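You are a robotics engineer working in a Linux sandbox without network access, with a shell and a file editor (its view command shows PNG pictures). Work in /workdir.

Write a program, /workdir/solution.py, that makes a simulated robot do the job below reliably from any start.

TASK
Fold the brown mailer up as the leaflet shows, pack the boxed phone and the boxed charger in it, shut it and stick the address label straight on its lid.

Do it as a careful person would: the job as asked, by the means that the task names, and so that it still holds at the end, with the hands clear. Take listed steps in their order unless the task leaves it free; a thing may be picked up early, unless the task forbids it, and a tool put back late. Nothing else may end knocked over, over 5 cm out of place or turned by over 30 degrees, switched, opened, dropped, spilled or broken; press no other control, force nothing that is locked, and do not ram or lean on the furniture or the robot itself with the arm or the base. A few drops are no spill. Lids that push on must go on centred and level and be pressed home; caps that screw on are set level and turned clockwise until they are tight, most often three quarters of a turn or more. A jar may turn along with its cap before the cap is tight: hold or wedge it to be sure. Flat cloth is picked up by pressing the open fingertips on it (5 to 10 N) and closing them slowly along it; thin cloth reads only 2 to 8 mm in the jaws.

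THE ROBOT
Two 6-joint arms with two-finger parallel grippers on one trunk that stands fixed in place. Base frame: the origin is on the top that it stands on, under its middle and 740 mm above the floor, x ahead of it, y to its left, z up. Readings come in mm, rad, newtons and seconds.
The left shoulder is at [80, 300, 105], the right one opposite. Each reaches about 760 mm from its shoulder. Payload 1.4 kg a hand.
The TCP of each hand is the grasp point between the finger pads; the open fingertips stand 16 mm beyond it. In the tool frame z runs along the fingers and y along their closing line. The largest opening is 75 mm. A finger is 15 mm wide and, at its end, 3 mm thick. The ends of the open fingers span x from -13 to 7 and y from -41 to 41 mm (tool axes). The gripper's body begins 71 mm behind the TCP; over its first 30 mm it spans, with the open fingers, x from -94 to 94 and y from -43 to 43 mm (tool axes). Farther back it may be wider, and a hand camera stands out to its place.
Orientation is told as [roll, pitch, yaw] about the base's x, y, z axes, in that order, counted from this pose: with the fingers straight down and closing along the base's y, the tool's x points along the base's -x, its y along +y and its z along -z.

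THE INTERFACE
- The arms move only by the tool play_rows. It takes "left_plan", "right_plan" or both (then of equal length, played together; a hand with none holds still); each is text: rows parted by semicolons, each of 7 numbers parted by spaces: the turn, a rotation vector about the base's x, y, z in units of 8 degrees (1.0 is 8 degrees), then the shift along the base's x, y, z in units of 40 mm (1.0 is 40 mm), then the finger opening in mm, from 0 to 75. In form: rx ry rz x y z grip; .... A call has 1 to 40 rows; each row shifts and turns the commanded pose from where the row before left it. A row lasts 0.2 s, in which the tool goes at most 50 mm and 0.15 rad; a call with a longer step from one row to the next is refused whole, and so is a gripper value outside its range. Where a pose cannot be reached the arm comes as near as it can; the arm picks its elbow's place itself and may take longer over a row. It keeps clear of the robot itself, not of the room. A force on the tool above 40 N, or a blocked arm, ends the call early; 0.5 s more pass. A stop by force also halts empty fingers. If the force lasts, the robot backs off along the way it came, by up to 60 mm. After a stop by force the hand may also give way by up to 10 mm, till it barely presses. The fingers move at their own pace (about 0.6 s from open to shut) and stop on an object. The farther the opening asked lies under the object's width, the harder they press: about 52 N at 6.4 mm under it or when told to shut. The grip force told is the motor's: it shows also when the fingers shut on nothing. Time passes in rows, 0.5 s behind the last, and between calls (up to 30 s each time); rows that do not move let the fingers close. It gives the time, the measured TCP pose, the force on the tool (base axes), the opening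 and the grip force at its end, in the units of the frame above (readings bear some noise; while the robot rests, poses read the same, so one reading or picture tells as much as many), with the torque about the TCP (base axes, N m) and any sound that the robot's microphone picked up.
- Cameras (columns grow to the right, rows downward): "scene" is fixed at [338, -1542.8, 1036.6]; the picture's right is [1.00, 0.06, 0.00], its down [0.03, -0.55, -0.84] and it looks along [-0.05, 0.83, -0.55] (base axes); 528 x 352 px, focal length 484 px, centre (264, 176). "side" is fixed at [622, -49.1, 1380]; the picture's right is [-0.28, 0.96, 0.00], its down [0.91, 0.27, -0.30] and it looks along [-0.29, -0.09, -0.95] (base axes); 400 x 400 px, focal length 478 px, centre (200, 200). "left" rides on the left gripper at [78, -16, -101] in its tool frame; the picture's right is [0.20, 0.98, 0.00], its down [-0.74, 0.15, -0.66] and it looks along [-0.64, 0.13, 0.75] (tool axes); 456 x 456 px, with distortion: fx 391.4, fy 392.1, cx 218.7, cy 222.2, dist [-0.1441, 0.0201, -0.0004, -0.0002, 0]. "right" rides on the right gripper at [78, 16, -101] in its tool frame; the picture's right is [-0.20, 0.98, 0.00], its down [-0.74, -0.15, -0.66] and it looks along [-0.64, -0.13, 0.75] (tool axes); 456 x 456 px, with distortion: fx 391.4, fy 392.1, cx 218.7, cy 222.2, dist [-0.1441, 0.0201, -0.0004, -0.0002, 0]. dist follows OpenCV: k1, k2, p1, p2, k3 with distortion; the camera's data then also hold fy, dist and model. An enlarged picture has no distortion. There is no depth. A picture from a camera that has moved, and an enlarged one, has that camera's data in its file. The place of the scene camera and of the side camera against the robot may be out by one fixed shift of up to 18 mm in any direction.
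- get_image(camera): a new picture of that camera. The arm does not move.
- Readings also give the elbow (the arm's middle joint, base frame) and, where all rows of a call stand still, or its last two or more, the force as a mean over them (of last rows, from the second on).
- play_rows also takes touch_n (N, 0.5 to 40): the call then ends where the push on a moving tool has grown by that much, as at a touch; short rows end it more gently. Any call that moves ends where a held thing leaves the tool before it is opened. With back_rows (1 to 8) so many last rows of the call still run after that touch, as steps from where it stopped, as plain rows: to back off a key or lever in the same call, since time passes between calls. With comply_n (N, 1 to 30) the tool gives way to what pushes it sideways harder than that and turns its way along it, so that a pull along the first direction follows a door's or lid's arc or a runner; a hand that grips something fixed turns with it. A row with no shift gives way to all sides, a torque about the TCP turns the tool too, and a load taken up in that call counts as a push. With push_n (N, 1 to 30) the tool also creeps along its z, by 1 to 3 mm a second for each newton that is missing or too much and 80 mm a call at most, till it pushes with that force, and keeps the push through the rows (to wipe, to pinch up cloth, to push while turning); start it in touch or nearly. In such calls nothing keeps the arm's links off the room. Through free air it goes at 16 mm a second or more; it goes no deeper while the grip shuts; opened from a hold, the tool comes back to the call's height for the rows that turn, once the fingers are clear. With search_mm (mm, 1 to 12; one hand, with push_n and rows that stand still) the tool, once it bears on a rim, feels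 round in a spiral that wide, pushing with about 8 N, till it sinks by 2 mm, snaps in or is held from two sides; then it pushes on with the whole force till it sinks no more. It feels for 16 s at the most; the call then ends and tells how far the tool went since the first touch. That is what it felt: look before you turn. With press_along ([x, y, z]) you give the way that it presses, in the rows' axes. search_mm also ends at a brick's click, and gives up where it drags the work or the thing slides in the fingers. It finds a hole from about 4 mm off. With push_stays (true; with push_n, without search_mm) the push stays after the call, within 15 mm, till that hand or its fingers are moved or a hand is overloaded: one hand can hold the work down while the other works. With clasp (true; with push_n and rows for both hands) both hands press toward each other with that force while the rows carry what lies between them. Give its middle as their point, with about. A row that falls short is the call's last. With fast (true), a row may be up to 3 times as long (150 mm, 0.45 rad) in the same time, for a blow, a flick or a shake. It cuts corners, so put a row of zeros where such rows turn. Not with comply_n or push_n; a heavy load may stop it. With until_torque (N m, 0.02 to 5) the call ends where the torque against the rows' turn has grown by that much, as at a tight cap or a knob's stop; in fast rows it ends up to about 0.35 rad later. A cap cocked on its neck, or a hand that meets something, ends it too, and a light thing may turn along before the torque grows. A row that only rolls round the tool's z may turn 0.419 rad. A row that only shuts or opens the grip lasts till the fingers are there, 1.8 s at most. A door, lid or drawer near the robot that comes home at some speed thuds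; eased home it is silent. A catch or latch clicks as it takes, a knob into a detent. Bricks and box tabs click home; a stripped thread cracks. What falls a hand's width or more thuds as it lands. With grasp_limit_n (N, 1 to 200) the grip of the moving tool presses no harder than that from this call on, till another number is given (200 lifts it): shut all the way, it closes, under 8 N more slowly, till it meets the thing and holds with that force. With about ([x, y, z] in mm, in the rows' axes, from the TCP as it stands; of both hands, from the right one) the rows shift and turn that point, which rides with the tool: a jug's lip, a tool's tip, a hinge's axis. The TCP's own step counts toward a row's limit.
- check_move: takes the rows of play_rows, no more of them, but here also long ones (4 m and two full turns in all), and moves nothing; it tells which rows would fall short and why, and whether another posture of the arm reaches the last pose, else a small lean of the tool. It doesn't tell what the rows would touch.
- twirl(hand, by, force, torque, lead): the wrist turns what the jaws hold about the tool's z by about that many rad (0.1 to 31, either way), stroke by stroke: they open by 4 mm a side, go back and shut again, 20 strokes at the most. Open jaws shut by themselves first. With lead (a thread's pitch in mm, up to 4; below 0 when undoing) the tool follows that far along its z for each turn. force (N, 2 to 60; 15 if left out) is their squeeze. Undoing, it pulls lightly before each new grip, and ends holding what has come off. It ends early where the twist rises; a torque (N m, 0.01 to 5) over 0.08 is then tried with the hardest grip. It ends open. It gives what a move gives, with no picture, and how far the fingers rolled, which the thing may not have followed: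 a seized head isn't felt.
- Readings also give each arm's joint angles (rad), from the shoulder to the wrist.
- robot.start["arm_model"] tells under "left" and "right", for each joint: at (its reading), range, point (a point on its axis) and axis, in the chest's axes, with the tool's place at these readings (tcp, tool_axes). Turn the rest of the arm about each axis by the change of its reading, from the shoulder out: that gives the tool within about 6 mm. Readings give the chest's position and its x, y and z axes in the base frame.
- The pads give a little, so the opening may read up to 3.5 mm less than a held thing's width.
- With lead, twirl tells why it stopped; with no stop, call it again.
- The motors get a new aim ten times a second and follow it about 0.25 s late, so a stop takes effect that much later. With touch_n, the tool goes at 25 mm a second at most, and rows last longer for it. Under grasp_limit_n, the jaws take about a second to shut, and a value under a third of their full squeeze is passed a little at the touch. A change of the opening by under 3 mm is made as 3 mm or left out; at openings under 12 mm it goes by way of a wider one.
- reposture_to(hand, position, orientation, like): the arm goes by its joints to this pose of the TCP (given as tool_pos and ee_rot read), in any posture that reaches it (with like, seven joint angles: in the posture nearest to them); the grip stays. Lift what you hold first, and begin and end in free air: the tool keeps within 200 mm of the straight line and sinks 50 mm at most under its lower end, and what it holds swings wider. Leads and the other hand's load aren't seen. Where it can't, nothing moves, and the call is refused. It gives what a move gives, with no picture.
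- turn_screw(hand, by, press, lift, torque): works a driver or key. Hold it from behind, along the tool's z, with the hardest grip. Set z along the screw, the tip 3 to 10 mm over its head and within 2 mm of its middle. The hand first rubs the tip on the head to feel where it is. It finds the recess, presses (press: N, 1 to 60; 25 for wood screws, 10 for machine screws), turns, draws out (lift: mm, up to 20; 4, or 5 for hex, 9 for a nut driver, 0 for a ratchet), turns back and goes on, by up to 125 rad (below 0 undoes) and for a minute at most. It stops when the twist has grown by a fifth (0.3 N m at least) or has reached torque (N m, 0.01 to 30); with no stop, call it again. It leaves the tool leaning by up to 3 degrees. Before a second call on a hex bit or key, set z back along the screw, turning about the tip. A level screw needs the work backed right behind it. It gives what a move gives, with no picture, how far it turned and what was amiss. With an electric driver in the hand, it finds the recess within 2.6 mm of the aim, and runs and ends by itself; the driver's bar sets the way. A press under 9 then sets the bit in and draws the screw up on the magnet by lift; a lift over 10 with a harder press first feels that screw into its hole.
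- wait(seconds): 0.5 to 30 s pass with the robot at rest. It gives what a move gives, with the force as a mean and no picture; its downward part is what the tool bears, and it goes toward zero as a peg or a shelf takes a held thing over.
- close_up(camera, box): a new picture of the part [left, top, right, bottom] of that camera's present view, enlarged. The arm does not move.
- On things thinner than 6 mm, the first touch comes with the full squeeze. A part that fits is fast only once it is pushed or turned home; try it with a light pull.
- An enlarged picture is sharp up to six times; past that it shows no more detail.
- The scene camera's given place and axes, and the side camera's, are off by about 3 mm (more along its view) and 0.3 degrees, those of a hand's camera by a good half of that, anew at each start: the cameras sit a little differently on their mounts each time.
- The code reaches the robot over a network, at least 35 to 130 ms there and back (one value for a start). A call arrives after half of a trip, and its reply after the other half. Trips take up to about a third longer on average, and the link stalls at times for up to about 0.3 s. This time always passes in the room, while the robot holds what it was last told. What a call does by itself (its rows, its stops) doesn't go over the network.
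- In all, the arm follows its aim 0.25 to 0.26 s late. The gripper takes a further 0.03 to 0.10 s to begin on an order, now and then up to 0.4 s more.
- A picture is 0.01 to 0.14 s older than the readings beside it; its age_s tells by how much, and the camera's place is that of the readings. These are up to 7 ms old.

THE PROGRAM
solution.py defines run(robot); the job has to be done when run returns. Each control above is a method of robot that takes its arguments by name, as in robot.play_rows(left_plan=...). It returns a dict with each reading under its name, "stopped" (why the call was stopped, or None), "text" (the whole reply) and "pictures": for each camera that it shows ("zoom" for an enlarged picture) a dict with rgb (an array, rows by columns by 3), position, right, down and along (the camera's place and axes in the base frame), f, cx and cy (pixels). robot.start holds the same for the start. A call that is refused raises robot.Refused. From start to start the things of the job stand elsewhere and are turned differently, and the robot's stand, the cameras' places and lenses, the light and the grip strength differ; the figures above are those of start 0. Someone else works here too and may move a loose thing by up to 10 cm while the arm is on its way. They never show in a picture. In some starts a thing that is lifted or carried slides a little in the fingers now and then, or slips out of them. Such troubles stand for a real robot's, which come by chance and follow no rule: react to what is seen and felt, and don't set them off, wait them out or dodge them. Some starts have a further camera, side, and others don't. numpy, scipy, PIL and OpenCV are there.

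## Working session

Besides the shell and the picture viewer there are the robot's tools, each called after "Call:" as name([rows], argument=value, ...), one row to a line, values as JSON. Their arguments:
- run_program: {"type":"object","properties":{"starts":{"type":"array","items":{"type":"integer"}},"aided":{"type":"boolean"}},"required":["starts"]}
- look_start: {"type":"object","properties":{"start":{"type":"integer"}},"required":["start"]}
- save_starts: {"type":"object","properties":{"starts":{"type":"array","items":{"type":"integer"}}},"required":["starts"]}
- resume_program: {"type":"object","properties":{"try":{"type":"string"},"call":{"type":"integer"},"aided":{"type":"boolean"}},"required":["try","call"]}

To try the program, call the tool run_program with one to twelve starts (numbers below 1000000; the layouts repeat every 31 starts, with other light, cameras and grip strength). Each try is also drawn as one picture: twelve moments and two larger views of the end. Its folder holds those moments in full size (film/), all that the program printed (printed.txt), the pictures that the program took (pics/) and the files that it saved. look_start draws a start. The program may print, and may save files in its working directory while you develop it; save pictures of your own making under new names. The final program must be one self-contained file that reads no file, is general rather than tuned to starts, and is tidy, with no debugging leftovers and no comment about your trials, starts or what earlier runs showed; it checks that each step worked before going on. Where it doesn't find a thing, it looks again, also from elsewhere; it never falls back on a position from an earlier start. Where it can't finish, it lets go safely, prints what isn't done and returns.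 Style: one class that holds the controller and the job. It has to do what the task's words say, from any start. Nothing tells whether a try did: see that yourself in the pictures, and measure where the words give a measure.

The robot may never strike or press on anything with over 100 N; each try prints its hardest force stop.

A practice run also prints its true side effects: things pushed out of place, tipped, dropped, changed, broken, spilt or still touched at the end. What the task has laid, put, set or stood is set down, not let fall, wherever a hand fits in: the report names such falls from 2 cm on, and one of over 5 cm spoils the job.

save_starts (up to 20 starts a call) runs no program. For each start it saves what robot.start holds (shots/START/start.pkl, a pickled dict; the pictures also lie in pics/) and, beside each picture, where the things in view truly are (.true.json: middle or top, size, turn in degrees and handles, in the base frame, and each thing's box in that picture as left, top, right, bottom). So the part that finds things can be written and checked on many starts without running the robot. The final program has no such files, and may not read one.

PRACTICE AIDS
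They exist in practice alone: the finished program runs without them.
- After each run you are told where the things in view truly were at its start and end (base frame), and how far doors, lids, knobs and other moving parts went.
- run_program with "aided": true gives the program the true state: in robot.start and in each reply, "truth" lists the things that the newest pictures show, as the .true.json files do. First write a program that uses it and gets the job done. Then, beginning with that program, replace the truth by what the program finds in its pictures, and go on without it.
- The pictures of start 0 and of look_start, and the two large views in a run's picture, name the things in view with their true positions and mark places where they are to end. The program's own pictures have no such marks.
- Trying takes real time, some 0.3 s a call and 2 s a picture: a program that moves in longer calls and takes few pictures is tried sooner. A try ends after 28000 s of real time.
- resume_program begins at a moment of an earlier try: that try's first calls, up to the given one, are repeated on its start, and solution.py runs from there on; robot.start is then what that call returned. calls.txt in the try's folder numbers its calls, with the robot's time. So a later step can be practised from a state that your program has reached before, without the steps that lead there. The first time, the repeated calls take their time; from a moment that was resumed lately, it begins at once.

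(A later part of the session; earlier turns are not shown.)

```bash
cd /workdir; cat src/e_find.py src/e_look.py
```

```text
    # ---------------------------------------------------------------- finding things

    def find_blank(self, view):
        """Take the flat blank to be where a view shows it, and return whether it does."""
        self.box = flat_pose(250, 0, 0)
        for xs, ys, yaws, span in ((range(-120, 140, 20), range(-480, 500, 20), range(0, 360, 8), 16),
                                   (range(-18, 19, 6), range(-18, 19, 6), range(-8, 9, 2), 6)):
            motions = self.box @ flat_pose(*grid(xs, ys, yaws).T) @ inverse(self.box)
            best = self.search([view], lambda _: self.mailer_outline(view, self.box, {}), motions, span)[0]
            self.box = best @ self.box
        support = self.support([view], lambda _: self.mailer_outline(view, self.box, {}), 6)
        return len(support) > 100 and support.mean() > 0.5

    def sight(self, view, reaches):
        """The mailer's pose in a camera's frame, and the weights that its six numbers deserve."""
        seen = inverse(view.eye) @ self.box
        spread = (3, 3, 3, 12, 12, 12) if view.camera in HANDS else (0.4, 0.4, 1, 12, 12, 12)
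        change, information = self.fit(
            [view], lambda _, change: self.mailer_outline(view, view.eye @ from_six(change) @ seen, self.folds),
            spread, reaches)
        seen = from_six(change) @ seen
        support = self.support([view], lambda _: self.mailer_outline(view, view.eye @ seen, self.folds))
        doubt = np.linalg.inv(information + 1e-4 * np.eye(6)) + np.diag(np.repeat((0.1, 0.6), 3) ** 2)
        return seen, np.linalg.cholesky(np.linalg.inv(doubt)).T * (len(support) > 40 and support.mean() > 0.6)

    def calibrate(self, views, reaches):
        """Find the errors of the arms and the cameras, and the mailer's pose, that agree best with the views."""
        sights = [self.sight(view, reaches) for view in views]
        box, doubts = self.box, [DOUBTS[kind] for _, kind in self.errors]

        def misses(numbers):
            self.box = box @ flat_pose(*numbers[:3])
            self.errors = dict(zip(self.errors, numbers[3:].reshape(-1, 6)))
            shifts = [rotate(eye_of(self.cameras[name]), self.errors[name, 'fixed camera'][3:])
                      for name in self.fixed_cameras]
            seen = [weights @ six_numbers(inverse(self.eye(view)) @ self.box @ inverse(place))
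                    for view, (place, weights) in zip(views, sights)]
            return np.concatenate([*[miss / (1 + miss @ miss / 20) ** 0.25 for miss in seen], numbers[:3] / 100,
                                   numbers[3:] / np.ravel(doubts), (shifts[0] - shifts[-1]) / 6])

        misses(least_squares(misses, np.concatenate([(0, 0, 0), *self.errors.values()]), max_nfev=6).x)
        for view in views:
            view.eye = self.eye(view)
        return [view for view, (_, weights) in zip(views, sights) if weights.any()]

    def viewpoints(self, hand, points, count):
        """Unlike postures well over the table, in which a hand's camera sees many of some points."""
        x, y, z, *turns = self.random.uniform((160, -330, 95, 0, -45, -50), (490, 330, 240, 360, 40, 50), (30000, 6)).T
        poses = tip_pose(tool_axes(*turns), vec(x, y + points[:, 1].mean(), z))
        poses = poses[(self.solve(hand, poses)[1] > 10) & (norm(poses[:, :2, 3] - self.arms[hand].foot[:2]) > 240)]
        poses = poses[:2000]
        poses = poses[self.trouble(hand, poses, self.surroundings(), 0, self.balls_now(OTHER[hand]), 10) == 0]
        require(len(poses), f'the {hand} hand finds no place to look from')
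        local = apply(inverse(poses @ self.hand_camera[hand]), points)
        x, y = np.moveaxis(local[..., :2] / np.maximum(local[..., 2:], 1), -1, 0)
        worth = np.minimum(0.7, ((abs(x) < 0.52) & (y > -0.52) & (y < 0.3) & (local[..., 2] < 550)).mean(1))
        joints, chosen, unlike = self.solve(hand, poses)[0], [], np.full(len(poses), 3.0)
        for _ in range(count):
            chosen.append(np.argmax(worth ** 1.5 * unlike))
            unlike = np.minimum(unlike, norm((joints - joints[chosen[-1]]) * (2, 2, 2, 1.5, 1.5, 0.5)))
        return poses[sorted(chosen, key=lambda k: joints[k, 5])]

    def watch(self, points, turn=0):
        """A view of some points from a free hand, the nearer one in even turns; none if it can't get there."""
        hands, views = sorted(self.free_hands(), key=lambda hand: -OUTWARD[hand] * points[:, 1].mean()), []
        hand = hands[turn % len(hands)]
        with suppress(RuntimeError):
            self.travel(hand, self.viewpoints(hand, points, 1)[0], 0)
            views.append(self.snap(hand))
        return views

    def find_edge(self, views, ends, way, distances):
        """How far from a line, in the given direction, the views show an edge of the table; None if they don't."""
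        way = vec(*way, 0)
        far = self.search(views, lambda _: self.edge_outline(*ends), shift(np.outer(distances, way)), 6)[0, :3, 3] @ way

        def outline(_, change=(0,)):
            return self.edge_outline(*(ends + (far + change[0]) * way[:2]))

        far += self.fit(views, outline, [10], (8, 4))[0][0]
        support = self.support(views, outline, 8)
        return far if len(support) > 15 and support.mean() > 0.6 else None

    def find_table(self, views):
        """Find the table's front edge, and its left end, where the wall stands."""
        self.edge = self.find_edge(views, [(0, -650), (0, self.wall)], (1, 0), range(250, 600, 4)) or self.edge
        ends = [(min(self.edge, 600), 0), (-50, 0)]
        self.wall = self.find_edge(views, ends, (0, 1), range(400, 1000, 4)) or self.wall

    def settle_thing(self, name, views, frame):
        """Lay a thing's outline on the edges near a pose; returns how well the views show it there, and its pose.

        Parts that no view covers count less against it than parts that are seen to be missing.
        """
        motions = frame @ flat_pose(*grid(*[range(-15, 16, 3)] * 2, range(-16, 17, 4)).T) @ inverse(frame)
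        frame = self.search(views, lambda view: self.thing_outline(name, frame, view, 16), motions, 4)[0] @ frame

        def outline(view, change=(0, 0, 0)):
            return self.thing_outline(name, frame @ flat_pose(*change), view)

        frame = frame @ flat_pose(*self.fit(views, outline, (6, 6, 6), (6, 3))[0])
        strengths = np.hstack([self.contrast(view, outline(view), np.linspace(-2, 2, 5), 2.0)[0] for view in views])
        weights = np.where(np.isfinite(strengths).any(1), 1, 0.3)
        return np.average(np.clip(np.nan_to_num(strengths).max(1), 0, 1), weights=weights), frame

    def match_thing(self, name, views, near=None):
        """The pose in which some views show a thing, on the whole table or near a pose; None if they don't."""
        frame, sweep = WORLD, grid(range(40, 460, 12), range(-850, 620, 12), range(0, 360, 18))
        if near is not None:
            frame, sweep = near, grid(*[range(-130, 131, 10)] * 2, range(-84, 85, 12))
        frames, fits = self.search(views, lambda _: self.thing_outline(name, frame, None, 16),
                                   frame @ flat_pose(*sweep.T) @ inverse(frame), 9) @ frame, []
        for _ in range(6):
            fits.append(self.settle_thing(name, views, frames[0]))
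            frames = frames[norm(apply(frames, (50, 0, 0)) - apply(frames[0], (50, 0, 0)))
                            + norm((frames - frames[0])[:, :3, 3]) > 40]
        support, frame = self.settle_thing(name, views, max(fits, key=lambda fit: fit[0])[1])
        return frame if support > 0.7 else None

    def place_thing(self, name, frame):
        self.things[name] = frame
        if name == 'label':
            self.things['feeder'] = frame @ shift((-LABEL_ON_FEEDER, 0, 0))

    def find_thing(self, name, views, near=None):
        """Note where some views show a thing, or forget its place; returns whether they show it."""
        frame = self.match_thing(name, views, near)
        self.things.pop(name, None)
        if frame is not None:
            self.place_thing(name, frame)
        return frame is not None

    def seek(self, name):
        """Look for a thing on one stretch of the table after another, first from afar and then from the hands."""
        views, stretches = [], [grid(range(80, 400, 40), range(y - 150, y + 151, 50), [20]) for y in (-500, 300, -100)]
        for points in stretches:
            self.clear_view(points)
            views += [self.zoom(camera, points, 150) for camera in self.fixed_cameras]
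            if self.find_thing(name, views):
                return True
        for points in stretches * 2:
            views += self.watch(points)
            if self.find_thing(name, views):
                return True
        return False

    def study_blank(self):
        """Learn the arms' and the cameras' errors from views of the blank, and return whether it lay still."""
        points = self.mailer_points()[::6]
        self.clear_view(points)
        views = [self.zoom(camera, points) for camera in self.fixed_cameras]
        for hand in HANDS:
            for viewpoint in self.viewpoints(hand, points, 8):
                with suppress(RuntimeError):
                    self.travel(hand, viewpoint, 0)
                    views.append(self.snap(hand))
            self.park(hand, points)
        self.calibrate(views, (30, 20, 12, 6, 3))
        good = self.calibrate(views, (10, 5, 3))
        for view in views:
            self.learn_tone(view)
        self.find_table(views)
        return len(good) > len(views) / 2 and self.in_place()

    def survey(self):
        """Find the blank, learn the errors from it, and find the table's edge and the things."""
        first = views = [self.view(camera, self.cameras[camera]) for camera in self.fixed_cameras]
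        for _ in range(3):
            if any(map(self.find_blank, views)):
                self.find_table(views)
                if self.study_blank():
                    break
            self.clear_view(grid(range(100, 400, 40), range(-400, 401, 50), [0]))
            first = views = [self.snap(camera) for camera in self.fixed_cameras]
        else:
            raise RuntimeError('the flat mailer was not found')
        views = first + [self.snap(camera) for camera in self.fixed_cameras]
        for view in views:
            view.eye = self.eye(view)
        self.backdrop = [self.learn_tone(view) for view in views]
        self.find_table(views)
        for name in ('phone', 'charger', 'label'):
            require(self.find_thing(name, views) or self.seek(name) or self.seek(name), f'the {name} was not found')
        self.last_seen = self.state()

    # ---------------------------------------------------------------- keeping track of the mailer

    def state(self):
        """The mailer's place, its turn and its folds as one row of numbers."""
        return np.r_[self.box[:2, 3], yaw_of(self.box), [self.folds[name] for name in HINGES]]

    def silhouettes(self, view, states):
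        """The pixels of a view's tones that the mailer covers, for each of some states."""
        boxes, folds = unpack(states)
        faces = [self.project(view, apply(boxes @ panel, vec(*np.transpose(PANELS[name][3]), z)))[0]
                 for name, panel in panel_poses(folds).items() for z in (0, CARD)]
        for corners in zip(*[np.int32(4 * face - 6) for face in faces]):
            mask = np.zeros(view.tone.shape, np.uint8)
            for face in corners:
                cv2.fillPoly(mask, [face], 1, shift=4)
            yield mask

    def learn_tone(self, view):
        """Note a camera's tone of card, and return where its view has that tone on other things than the mailer."""
        mask = next(self.silhouettes(view, self.state()[None]))
        tones = view.tone[(mask > 0) & np.isfinite(view.tone)]
        if len(tones) > 100 or view.camera not in self.tones:
            self.tones[view.camera] = np.median(tones) if len(tones) else np.nan
        alike = (abs(view.tone - self.tones[view.camera]) < 0.8) & (cv2.dilate(mask, np.ones((5, 5))) == 0)
        return Record(camera=view.camera, focal=view.focal, centre=view.centre, alike=alike)

    def card_map(self, view):
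        """The area of card that each pixel shows; below zero for other things, and zero where it can't be told."""
        tone = view.tone - self.tones[view.camera]
        card = np.float32(np.nan_to_num(np.clip(np.minimum(5 * tone + 3, 4 - 2 * tone), -1, 1)))
        for old in self.backdrop:
            if old.camera == view.camera:
                scale = view.focal / old.focal
                warp = np.c_[np.diag(scale), (view.centre - 1.5 - scale * (old.centre - 1.5)) / 4]
                card[(cv2.warpAffine(np.float32(old.alike), warp, card.shape[::-1]) > 0.1) & (card > 0)] = 0
        feeder = self.things.get('feeder', self.box)
        if norm((feeder - view.eye)[:2, 3]) < norm((self.box - view.eye)[:2, 3]):
            corners = apply(feeder, grid((-0.55, 0.85), (-0.55, 0.55), (0, 1)) * SIZES['feeder'])
            hull = cv2.convexHull(np.int32(self.project(view, corners)[0] / 4))
            card = np.maximum(card, cv2.fillConvexPoly(np.full_like(card, -1), hull, 0))
        size = 4 * norm((self.box - view.eye)[:3, 3]) / view.focal.mean()
        return cv2.GaussianBlur(card, (0, 0), 2.5 / size) * size ** 2

    def overlap(self, view, card, states):
        """How much card the mailer covers in a view, for each of some states."""
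        return np.array([cv2.mean(card, mask)[0] * cv2.countNonZero(mask) for mask in self.silhouettes(view, states)])

    def inner_edges(self, view, state):
        """The length of a state's edges of card before card that a view shows, less those that it fails to show."""
        outline = self.mailer_outline(view, *unpack(state))
        strength, pixels, outward = self.contrast(view, outline, (-1.5, 0, 1.5), 2.0)
        seen = np.isfinite(strength.max(1))
        spots = pixels[seen] / norm(outward).mean()
        lengths = 9 / np.exp(-cdist(spots, spots, 'sqeuclidean') / 25).sum(1) * (outline.shade[seen] > 0)
        return lengths @ (np.clip(strength[seen].max(1), 0, 1) - 0.5)

    def evolve(self, score, states, loose, count=70):
        """The state with the highest score, by differential evolution of the loose parts of some states."""
        states = np.clip(states, LEAST, MOST)
        states = states[np.argsort(-score(states))[:count]]
        scores, random = score(states), self.random
        for _ in range(count):
            leaders = states[random.choice(np.argsort(-scores)[:count // 6], count)]
            steps = leaders - states + random.permutation(states) - random.permutation(states)
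            steps *= random.uniform(0.4, 0.9, (count, 1)) * (
                random.random(steps.shape) < random.uniform(0.2, 1.2, (count, 1)))
            trials = np.clip(states + steps + loose * random.normal(0, 0.4, steps.shape), LEAST, MOST)
            gains = score(trials) - scores
            states[gains > 0], scores = trials[gains > 0], scores + np.maximum(gains, 0)
        return states[scores.argmax()]

    def track(self, views, expected, touched):
        """How well some views, from 0 to 1, show the mailer in the state that suits them best, and that state.

        The silhouettes give most of it, and the inner edges the panels that stand before other card.
        """
        fast = self.fast.union(LID[1:] if self.is_shut(unpack(self.last_seen)[1]) else ())
        free = np.array([True] * 3 + [name not in fast for name in HINGES])
        loose = free & ([True] * 3 + [name in (*touched, 'lid', 'flap') for name in HINGES])
        stiffness, cards = np.r_[5, 5, 5, np.where(loose, 20, 70)[3:]], [self.card_map(view) for view in views]
        axes = np.eye(len(free))

        def score(states):
            covered = sum(self.overlap(view, card, states) for view, card in zip(views, cards))
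            return covered - np.sqrt(abs(states - expected)) @ stiffness

        wild, old = self.random.random((2, 700, 1))
        states = np.where(loose & (old < 0.3), np.r_[expected[:3], self.last_seen[3:]], expected)
        jumps = self.random.normal(0, 35 - 23 * axes[2], states.shape)
        states += jumps * (self.random.random(states.shape) < wild * loose)
        state = self.evolve(score, states, loose)
        for axis in np.vstack([axes[free]] * 2):
            states = np.clip(state + np.outer(np.arange(-14, 15) * abs(np.arange(-14, 15)) / 2, axis), LEAST, MOST)
            state = states[score(states).argmax()]
        for axis in axes[3:][loose[3:]]:
            states = np.unique(np.clip(state + np.outer(np.arange(-180, 180, 4), axis), LEAST, MOST), axis=0)
            scores = score(states)
            state = max((scores[k] + 6 * sum(self.inner_edges(view, states[k]) for view in views), *states[k])
                        for k in np.flatnonzero(scores > scores.max() - 400))[1:]

        def outline(view, change=np.zeros(free.sum())):
            return self.mailer_outline(view, *unpack(state + change @ axes[free]))

        change = self.fit(views, outline, (1.5 + 1.5 * loose)[free], (4, 2.5))[0]
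        state = np.clip(state + change @ axes[free], LEAST, MOST)
        pixels = self.project(views[0], self.mailer_points(*unpack(state)))[0]
        within = ((pixels > 0) & (pixels < views[0].colour.shape[1::-1])).all(1).mean()
        support = self.support(views, outline, 3)
        return support.sum() / max(60, len(support)) * min(1, within + 0.15), state

    def look(self, touched=()):
        """See how the mailer lies and is folded. Where that stays in doubt, look wider, and from a hand as well."""
        expected, fits = self.state(), []
        for attempt, guess in enumerate((expected, expected, self.last_seen)):
            box = unpack(guess)[0]
            points = np.vstack([self.mailer_points(box, unpack(state)[1])[::8] for state in (expected, self.last_seen)])
            self.clear_view(points)
            views = [self.zoom(camera, points, 160 if attempt else 60) for camera in self.fixed_cameras]
            if attempt or len(views) < 2:
                views += self.watch(points, attempt == 2)
            fits.append((*self.track(views, guess, HINGES if attempt else touched), views))
            if fits[-1][0] > 0.75:
                break
        support, state, views = max(fits, key=lambda fit: fit[0])
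        require(support > 0.5, 'the mailer cannot be made out')
        self.last_seen, (self.box, self.folds) = state, unpack(state)
        if self.is_shut(self.folds):
            frame = self.match_thing('stuck label', views, self.box)
            if frame is not None and (abs(apply(inverse(self.box), frame[:3, 3])) < (50, 80, 1)).all():
                self.label_place = inverse(self.box) @ frame

    @staticmethod
    def is_shut(folds):
        return folds['lid'] > 82

    def in_place(self):
        """Whether the mailer still lies where it was last seen."""
        view = self.zoom(self.fixed_cameras[0], self.mailer_points()[::6], 100)
        shifts = grid(*[(0, -15, 15, -40, 40, -80, 80)] * 2) @ np.eye(2, len(LEAST))
        covered = self.overlap(view, np.maximum(self.card_map(view), 0), self.state() + shifts)
        return covered.max() - covered[0] < 1500
```

```bash
cd /workdir; cat src/f_place.py
```

```text
    # ---------------------------------------------------------------- choosing a way and a place

    def overhang(self, at, targets, margin):
        """The cost of a stop below the table's top that isn't well beyond its edge."""
        return short_of(apply(targets, at.point)[..., 0] - self.edge, margin + 11) ** 2 / 4 * (at.place[2] < 0)

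    def place_cost(self, option, boxes):
        """The cost, at each pose, of a loose mailer lying near the table's edge or in the way of a fetching hand."""
        costs = (short_of(self.edge - boxes[:, 0, 3], np.maximum(65, 95 * boxes[:, 0, 0]) * option.loose) / 6) ** 2
        if option.fetch and not self.held:
            panels = self.surroundings(boxes, option.stops[0].folds)[:, -len(PANELS):]
            costs += (short_of(gaps(option.fetch.balls, panels), 8) ** 2).sum(1) / 4
        return costs

    def screen(self, option, hand, boxes, margin):
        """Roughly what a way would cost a hand with the mailer at each of many poses."""
        worst, hold = self.place_cost(option, boxes), option.hold

        def judge(hand, at, choices, costs, skip):
            live = np.flatnonzero(worst < HOPELESS)
            targets = boxes[live, None] @ choices
            costs = costs + short_of(self.solve(hand, targets)[1], margin) ** 2
            best = targets[np.arange(len(live)), costs.argmin(1)]
            costs = costs.min(1) + self.overhang(at, best, margin)
            hopeful = costs < HOPELESS
            blocks = self.surroundings(boxes[live[hopeful]], at.folds, {*PANELS} - {'lid', 'flap'} | {*skip})
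            balls = self.balls_at(hand, best[hopeful], at.opening)[:, 5::2]
            costs[hopeful] += (short_of(gaps(balls, blocks), margin - 6) ** 2).sum(-1) / 4
            worst[live] = np.maximum(worst[live], costs)

        for at in option.stops[2::2] + option.stops[:2]:
            turns = np.unique(np.vstack([(0, 0, 0), np.diag(at.give), -np.diag(at.give)]), axis=0)
            judge(hand, at, tip_pose(at.axes @ rotation(turns), at.place, at.point), turns.any(1), option.skip)
        if hold:
            axes = hold.axes[::1 + 4 * (len(hold.axes) > 40)]
            judge(OTHER[hand], stop(hold.spot, None, folds=option.stops[hold.start].folds), tip_pose(axes, hold.spot),
                  (3 + hold.force) * (1 + axes[:, 2, 2]), hold.skip)
        return worst + option.cost

    def plan(self, hand, stops, skip, box, margin):
        """The poses of a hand's stops, each turned from its wished axes no more than it must be, and their costs."""
        poses, costs = [], []
        for at in stops:
            blocks, change = self.surroundings(box, at.folds, skip), np.zeros(3)
            turns = np.unique(grid(*[(-1, 0, 1)] * 3) * np.minimum(at.give, 20), axis=0)
            for size in (0, 1, 0.7, 0.35, 0.15):
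                changes = change + size * turns[:None if size else 1]
                targets = box @ tip_pose(at.axes @ rotation(changes), at.place, at.point)
                cost = (self.trouble(hand, targets, blocks, at.opening, None, margin)
                        + ((changes / np.maximum(at.give, 1e-6)) ** 2).sum(1))
                change = changes[cost.argmin()]
                if cost.min() < 0.05:
                    break
            poses.append(targets[cost.argmin()])
            costs.append(cost.min() + self.overhang(at, poses[-1], margin))
        return np.array(poses), np.array(costs)

    def plan_hold(self, task, margin):
        """The other hand's pose that holds the mailer best and is clear of the work, and its cost."""
        hold, hand = task.way.hold, OTHER[task.hand]
        offsets = np.unique(grid((-1, 0, 1), (-1, -0.5, 0, 0.5, 1), [0]) * hold.play, axis=0)
        poses = task.box @ tip_pose(hold.axes[:, None], hold.spot + offsets).reshape(-1, 4, 4)
        costs = np.add.outer((3 + hold.force) * (1 + hold.axes[:, 2, 2]), (norm(offsets) / 35) ** 2).ravel()
        costs += (short_of(self.solve(hand, poses)[1], margin + 3) ** 2
                  + short_of(self.solve(hand, backed(poses, 60))[1], 3) ** 2
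                  + short_of(self.edge - apply(poses, TIP)[:, 0], 20 * bool(hold.force)) ** 2)
        worst, wished = np.zeros(len(poses)), self.balls_at(hand, poses[costs.argmin()])
        work = [(self.balls_at(task.hand, target, at.opening), at) for target, at in zip(task.poses, task.way.stops)]
        for rank, (busy, at) in enumerate(sorted(work[hold.start:], key=lambda pair: apart(wished, pair[0]))):
            live = np.argsort(costs + worst)[:max(40, 600 >> rank)]
            poses, costs, worst = poses[live], costs[live], worst[live]
            blocks = self.surroundings(task.box, at.folds, hold.skip)
            flanks = short_of(gaps(self.balls_at(hand, poses)[:, 8:22], blocks), 14) ** 2
            worst = np.maximum(worst, self.trouble(hand, poses, blocks, 0, busy, margin) + flanks.sum(-1) / 40)
        best = np.argmin(costs + worst)
        return poses[best], costs[best] + worst[best]

    def best_task(self, ways, box, margin):
        """The cheapest of some ways with the mailer at a pose, planned for both hands."""
        options = [(option, hand) for option in ways for hand in option.hands]
        rough = [self.screen(*option, box[None], margin)[0] for option in options]
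        best = Record(cost=3 * HOPELESS)
        for k in np.argsort(rough)[:4]:
            if rough[k] < best.cost - 1 or best.cost > GOOD and rough[k] < 3 * HOPELESS:
                option, hand = options[k]
                poses, costs = self.plan(hand, option.stops, option.skip, box, margin)
                cost = option.cost + max(*costs, *self.place_cost(option, box[None]))
                task = Record(way=option, hand=hand, box=box, poses=poses, hold=None, cost=cost)
                if option.hold and task.cost < HOPELESS:
                    task.hold, cost = self.plan_hold(task, margin)
                    task.cost += cost
                best = min(best, task, key=lambda task: task.cost)
        return best

    def outlook(self, ways, boxes, margin):
        return np.min([self.screen(option, hand, boxes, margin) for option in ways for hand in option.hands]
                      + [np.full(len(boxes), np.inf)], 0)

    def leeway(self, boxes):
        """How far the mailer at each pose is from the things around it, and from tipping over the table's edge."""
        points = self.mailer_points(WORLD)[::3]
        stands = [block(shift(foot), (-50, -50, 8), (50, 50, 400)) for foot in (
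            (0, 0, 0), *[self.arms[hand].foot for hand in HANDS])]
        low = vec(*np.moveaxis(apply(boxes, points), -1, 0), 0)
        return np.min([gaps(low, np.array(self.room_blocks()[5:])).min(-1),
                       gaps(low[:, points[:, 2] > 12], np.array(stands)).min(-1, initial=99),
                       self.edge - 40 - apply(boxes, points.mean(0))[:, 0],
                       self.edge - 65 * ('phone' in self.finished) - boxes[:, 0, 3]], 0)

    def places(self, yaws):
        """Poses where the mailer may lie, turned by these angles; the first is the present one. Also their leeway."""
        x, y, yaw = grid(np.arange(-195, 200, 15), np.arange(-540, 541, 30), yaws).T
        boxes = flat_pose(x + self.box[0, 3], y + self.box[1, 3], yaw + yaw_of(self.box))
        order = np.argsort(norm(vec(x, y, yaw)))
        within = (boxes[order, 0, 3] > 205) & (abs(boxes[order, 1, 3]) < 420) & (boxes[order, 0, 3] < self.edge)
        boxes = boxes[order[within | (order == order[0])]]
        leeway = np.concatenate([self.leeway(part) for part in np.array_split(boxes, 20)])
        free = leeway > min(3, leeway[0] - 1)
        return boxes[free], leeway[free]

    def pinchable(self):
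        return self.folds['front'] > 50 and self.folds['lid'] < 25

    def grips(self):
        """Ways to take the mailer along, each with its hands' poses in the mailer's frame.

        One hand pinches the front wall once that stands. Else one presses on the mailer, or two where it is to turn.
        """
        if self.pinchable():
            side, along, lean = grid(SIDES, (-25, 25, 55), (0, 14, 28)).T
            poses = tip_pose(tool_axes(90 * side, lean), vec(66.4 + 35 * cos(self.folds['front']), side * along, 36.5))
            return [{hand: grip} for hand in self.free_hands() for grip in poses]
        all_axes, left = tool_axes(*grid(range(0, 360, 45), (0, 16, 32)).T), np.sign(self.box[1, 1])
        if self.fast:
            return [{hand: tip_pose(axes, vec(0, 0, 72))} for hand in self.free_hands() for axes in all_axes
                    if self.is_shut(self.folds)]
        teams = [*zip(HANDS), HANDS] if self.folds['back'] < 20 else zip(HANDS)
        return [{hand: tip_pose(axes, vec(x, 125 * left * OUTWARD[hand] * (len(hands) - 1), 8)) for hand in hands}
                for hands in teams for x in (-40, 40) for axes in all_axes]

    def carries(self):
        """Where the mailer can be brought, at what cost, and a function that brings it to one of these places."""
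        boxes, leeway = self.places(range(-180, 180, 10) if self.pinchable() else range(-50, 51, 10))
        count, yaws = len(boxes), yaw_of(boxes)
        spots = vec(boxes[:, 0, 3] / 15, boxes[:, 1, 3] / 30, 5.73 * cos(yaws), 5.73 * sin(yaws))
        first, second = cKDTree(spots).query_pairs(1.75, output_type='ndarray').T
        lengths = (norm(spots[first] - spots[second]) / (12 if self.pinchable() else 4)
                   + (short_of(leeway[first] + leeway[second], 36) / 25) ** 2)
        blocks = self.surroundings(boxes, skip=set(PANELS) - ({'lid', 'flap'} if self.folds['lid'] < 80 else {'floor'}))
        grips, edges = [None, *self.grips()], [np.zeros((0, 3))]
        for layer, hands in enumerate(grips[1:], 1):
            able = np.ones(count, bool)
            for hand, grip in hands.items():
                able &= (self.solve(hand, boxes @ grip)[1] > 6) & (self.solve(hand, boxes @ backed(grip, 45))[1] > 2)
                able[able] = gaps(self.balls_at(hand, boxes[able] @ grip)[:, 5::2], blocks[able]).min(-1) > 8
                able &= apply(boxes @ grip, TIP)[:, 0] < self.edge - 25 + 130 * self.pinchable()
            turning = self.pinchable() or len(hands) > 1
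            both = able[first] & able[second] & (turning | (abs(yaws[first] - yaws[second]) < 1))
            here = np.flatnonzero(able)
            edges += [vec(count * layer + first[both], count * layer + second[both], lengths[both]),
                      vec(here, count * layer + here, 3.5 + len(hands) / 2 + 2 * grip[2, 2])]
        starts, ends, lengths = np.concatenate(edges).T
        graph = csr_matrix((lengths, (starts.astype(int), ends.astype(int))), (count * len(grips),) * 2)
        costs, before = dijkstra(graph, False, 0, return_predecessors=True)

        def bring(node):
            path = [node]
            while path[0]:
                path.insert(0, before[path[0]])
            for layer, nodes in groupby(path, lambda node: node // count):
                if layer and not self.carry(grips[layer], boxes[np.array([*nodes]) % count]):
                    break

        return boxes, costs[:count] + (short_of(leeway, 20) / 10) ** 2, bring

    def find_place(self, ways, later, limit):
        """A function that brings the mailer to where a step and those after it go best; None if none beats `limit`."""
        boxes, costs, bring = self.carries()
        nodes, own = np.flatnonzero(costs[1:] < limit) + 1, np.full(len(boxes), np.inf)
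        own[nodes] = self.outlook(ways, boxes[nodes], 9)
        nodes = np.flatnonzero(own < HOPELESS)
        costs[nodes] += self.prospect(later, boxes[nodes], 9)
        hopes, best = costs + own, None
        for _ in range(25):
            node = hopes.argmin()
            if hopes[node] > limit - 1:
                break
            cost = self.best_task(ways, boxes[node], 8).cost
            if cost < HOPELESS and cost + costs[node] < limit:
                best, limit = partial(bring, node), cost + costs[node]
            unlike = norm(vec(*(boxes - boxes[node])[:, :2, 3].T / 40, wrap(yaw_of(boxes) - yaw_of(boxes[node])) / 14))
            hopes += np.clip(cost - own[node], 0, 20) * np.exp(-unlike ** 2)
            hopes[node] = np.inf
        return best

    def prospect(self, later, boxes, margin):
        """What it costs that later steps go badly, or not at all, with the mailer at each pose."""
        return sum(np.minimum(step.weight, self.outlook(step.ways(), boxes, margin) / 2) for step in later)

    # ---------------------------------------------------------------- doing a task

    def make_room(self, hand, poses, blocks=None):
        """Park the other hand clear of where this one is about to go."""
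        balls = self.balls_at(hand, np.array([self.tool(hand), *poses]), 40).reshape(-1, 4)
        self.park(OTHER[hand], self.mailer_points()[::12], blocks, balls)

    def set_hold(self, task):
        """Bring the other hand to its hold; the push is raised in steps, since it overshoots."""
        hand, force = OTHER[task.hand], task.way.hold.force
        self.travel(hand, backed(task.hold, 60), 0)
        require(task.way.hold.start or self.in_place(), 'the mailer was moved')
        require(self.move(hand, task.hold, step=10), 'the holding hand was stopped')
        for push in range(min(force, 7), force + 1, 7) if force else ():
            if not self.press(hand, push, 5):
                self.press(hand, push / 2)
                break
            if norm(self.force(hand)) > 23:
                break

    def lift_hold(self, task):
        if task.way.hold and norm((self.tool(OTHER[task.hand]) - task.hold)[:3, 3]) < 40:
            self.withdraw(OTHER[task.hand], 60)

    def follow(self, task):
        """Take a hand through its stops. Where it is stopped before its way out, it goes back the way it came."""
        hand, stops, hold = task.hand, task.way.stops[:task.way.until], task.way.hold
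        if hold and not hold.start:
            self.make_room(OTHER[hand], [backed(task.hold, 60), task.hold])
            self.set_hold(task)
            self.travel(hand, task.poses[0], stops[0].opening)
        else:
            self.make_room(hand, task.poses)
            self.travel(hand, task.poses[0], stops[0].opening)
            require(self.in_place(), 'the mailer was moved')
        first, openings = 1, [at.opening for at in stops]
        for end, at in enumerate(stops[1:], 2):
            if not (at.firm or at.then or end == len(stops) or stops[end].firm):
                continue
            poses, grips = task.poses[first:end], openings[first:end]
            if at.firm:
                arrived = self.strain(hand, poses[0], at.firm, grips)
            else:
                arrived = self.move(hand, *poses, grip=grips, step=8)
            reached = first + norm((poses - self.tool(hand))[:, :3, 3]).argmin()
            if not arrived and hold and f'({OTHER[hand]} hand)' in self.reading['text']:
                self.anchor(OTHER[hand])
                self.press(OTHER[hand], hold.force / 2, 5)
                arrived = self.move(hand, *task.poses[reached:end], grip=openings[reached:end], step=8)
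            if not arrived:
                way_out = slice(reached - 1, None, -1)
                if end == len(stops):
                    way_out = slice(reached, None)
                    self.lift_hold(task)
                self.move(hand, *task.poses[way_out], grip=openings[way_out], step=8)
                break
            if at.then:
                at.then(task)
            first = end
        if end == len(stops):
            self.folds.update(task.way.result)
        self.lift_hold(task)

    def pause(self, seconds):
        return lambda task: self.wait(seconds)

    def carry(self, grips, boxes):
        """Slide the mailer through poses by some hands' grips, and return whether it came to the last."""
        for hand, grip in grips.items():
            if hand == next(iter(grips)):
                self.make_room(hand, boxes[::2] @ grip, self.surroundings(boxes[::2]).reshape(-1, 4, 4))
            self.travel(hand, self.box @ backed(grip, 45), 40 * self.pinchable())
        require(self.in_place(), 'the mailer was moved')
        poses = np.array([self.box, *boxes[1:]]) @ grip
        if all(self.move(hand, self.box @ grip) for hand, grip in grips.items()):
            if self.pinchable():
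                self.move(hand, grip=0)
                self.move(hand, *raised(poses, 7), poses[-1], step=9)
            else:
                pressed = {'push_n': 11, 'press_along': [0, 0, -1], 'step': 5, 'both': len(grips) > 1}
                self.move(hand, *poses[[0] * 7], *poses, **pressed)
                self.nudge(hand, self.lag(hand) * (1, 1, 0), rest=2, **pressed)
            box = self.tool(hand) @ inverse(grip)
            self.box = flat_pose(*box[:2, 3], yaw_of(box))
        for hand in grips:
            self.move(hand, grip=30 * self.pinchable())
            self.withdraw(hand, 50)
        self.look()
        return norm((self.box - boxes[-1])[:2, 3]) < 20 and abs(wrap(yaw_of(self.box) - yaw_of(boxes[-1]))) < 10
```

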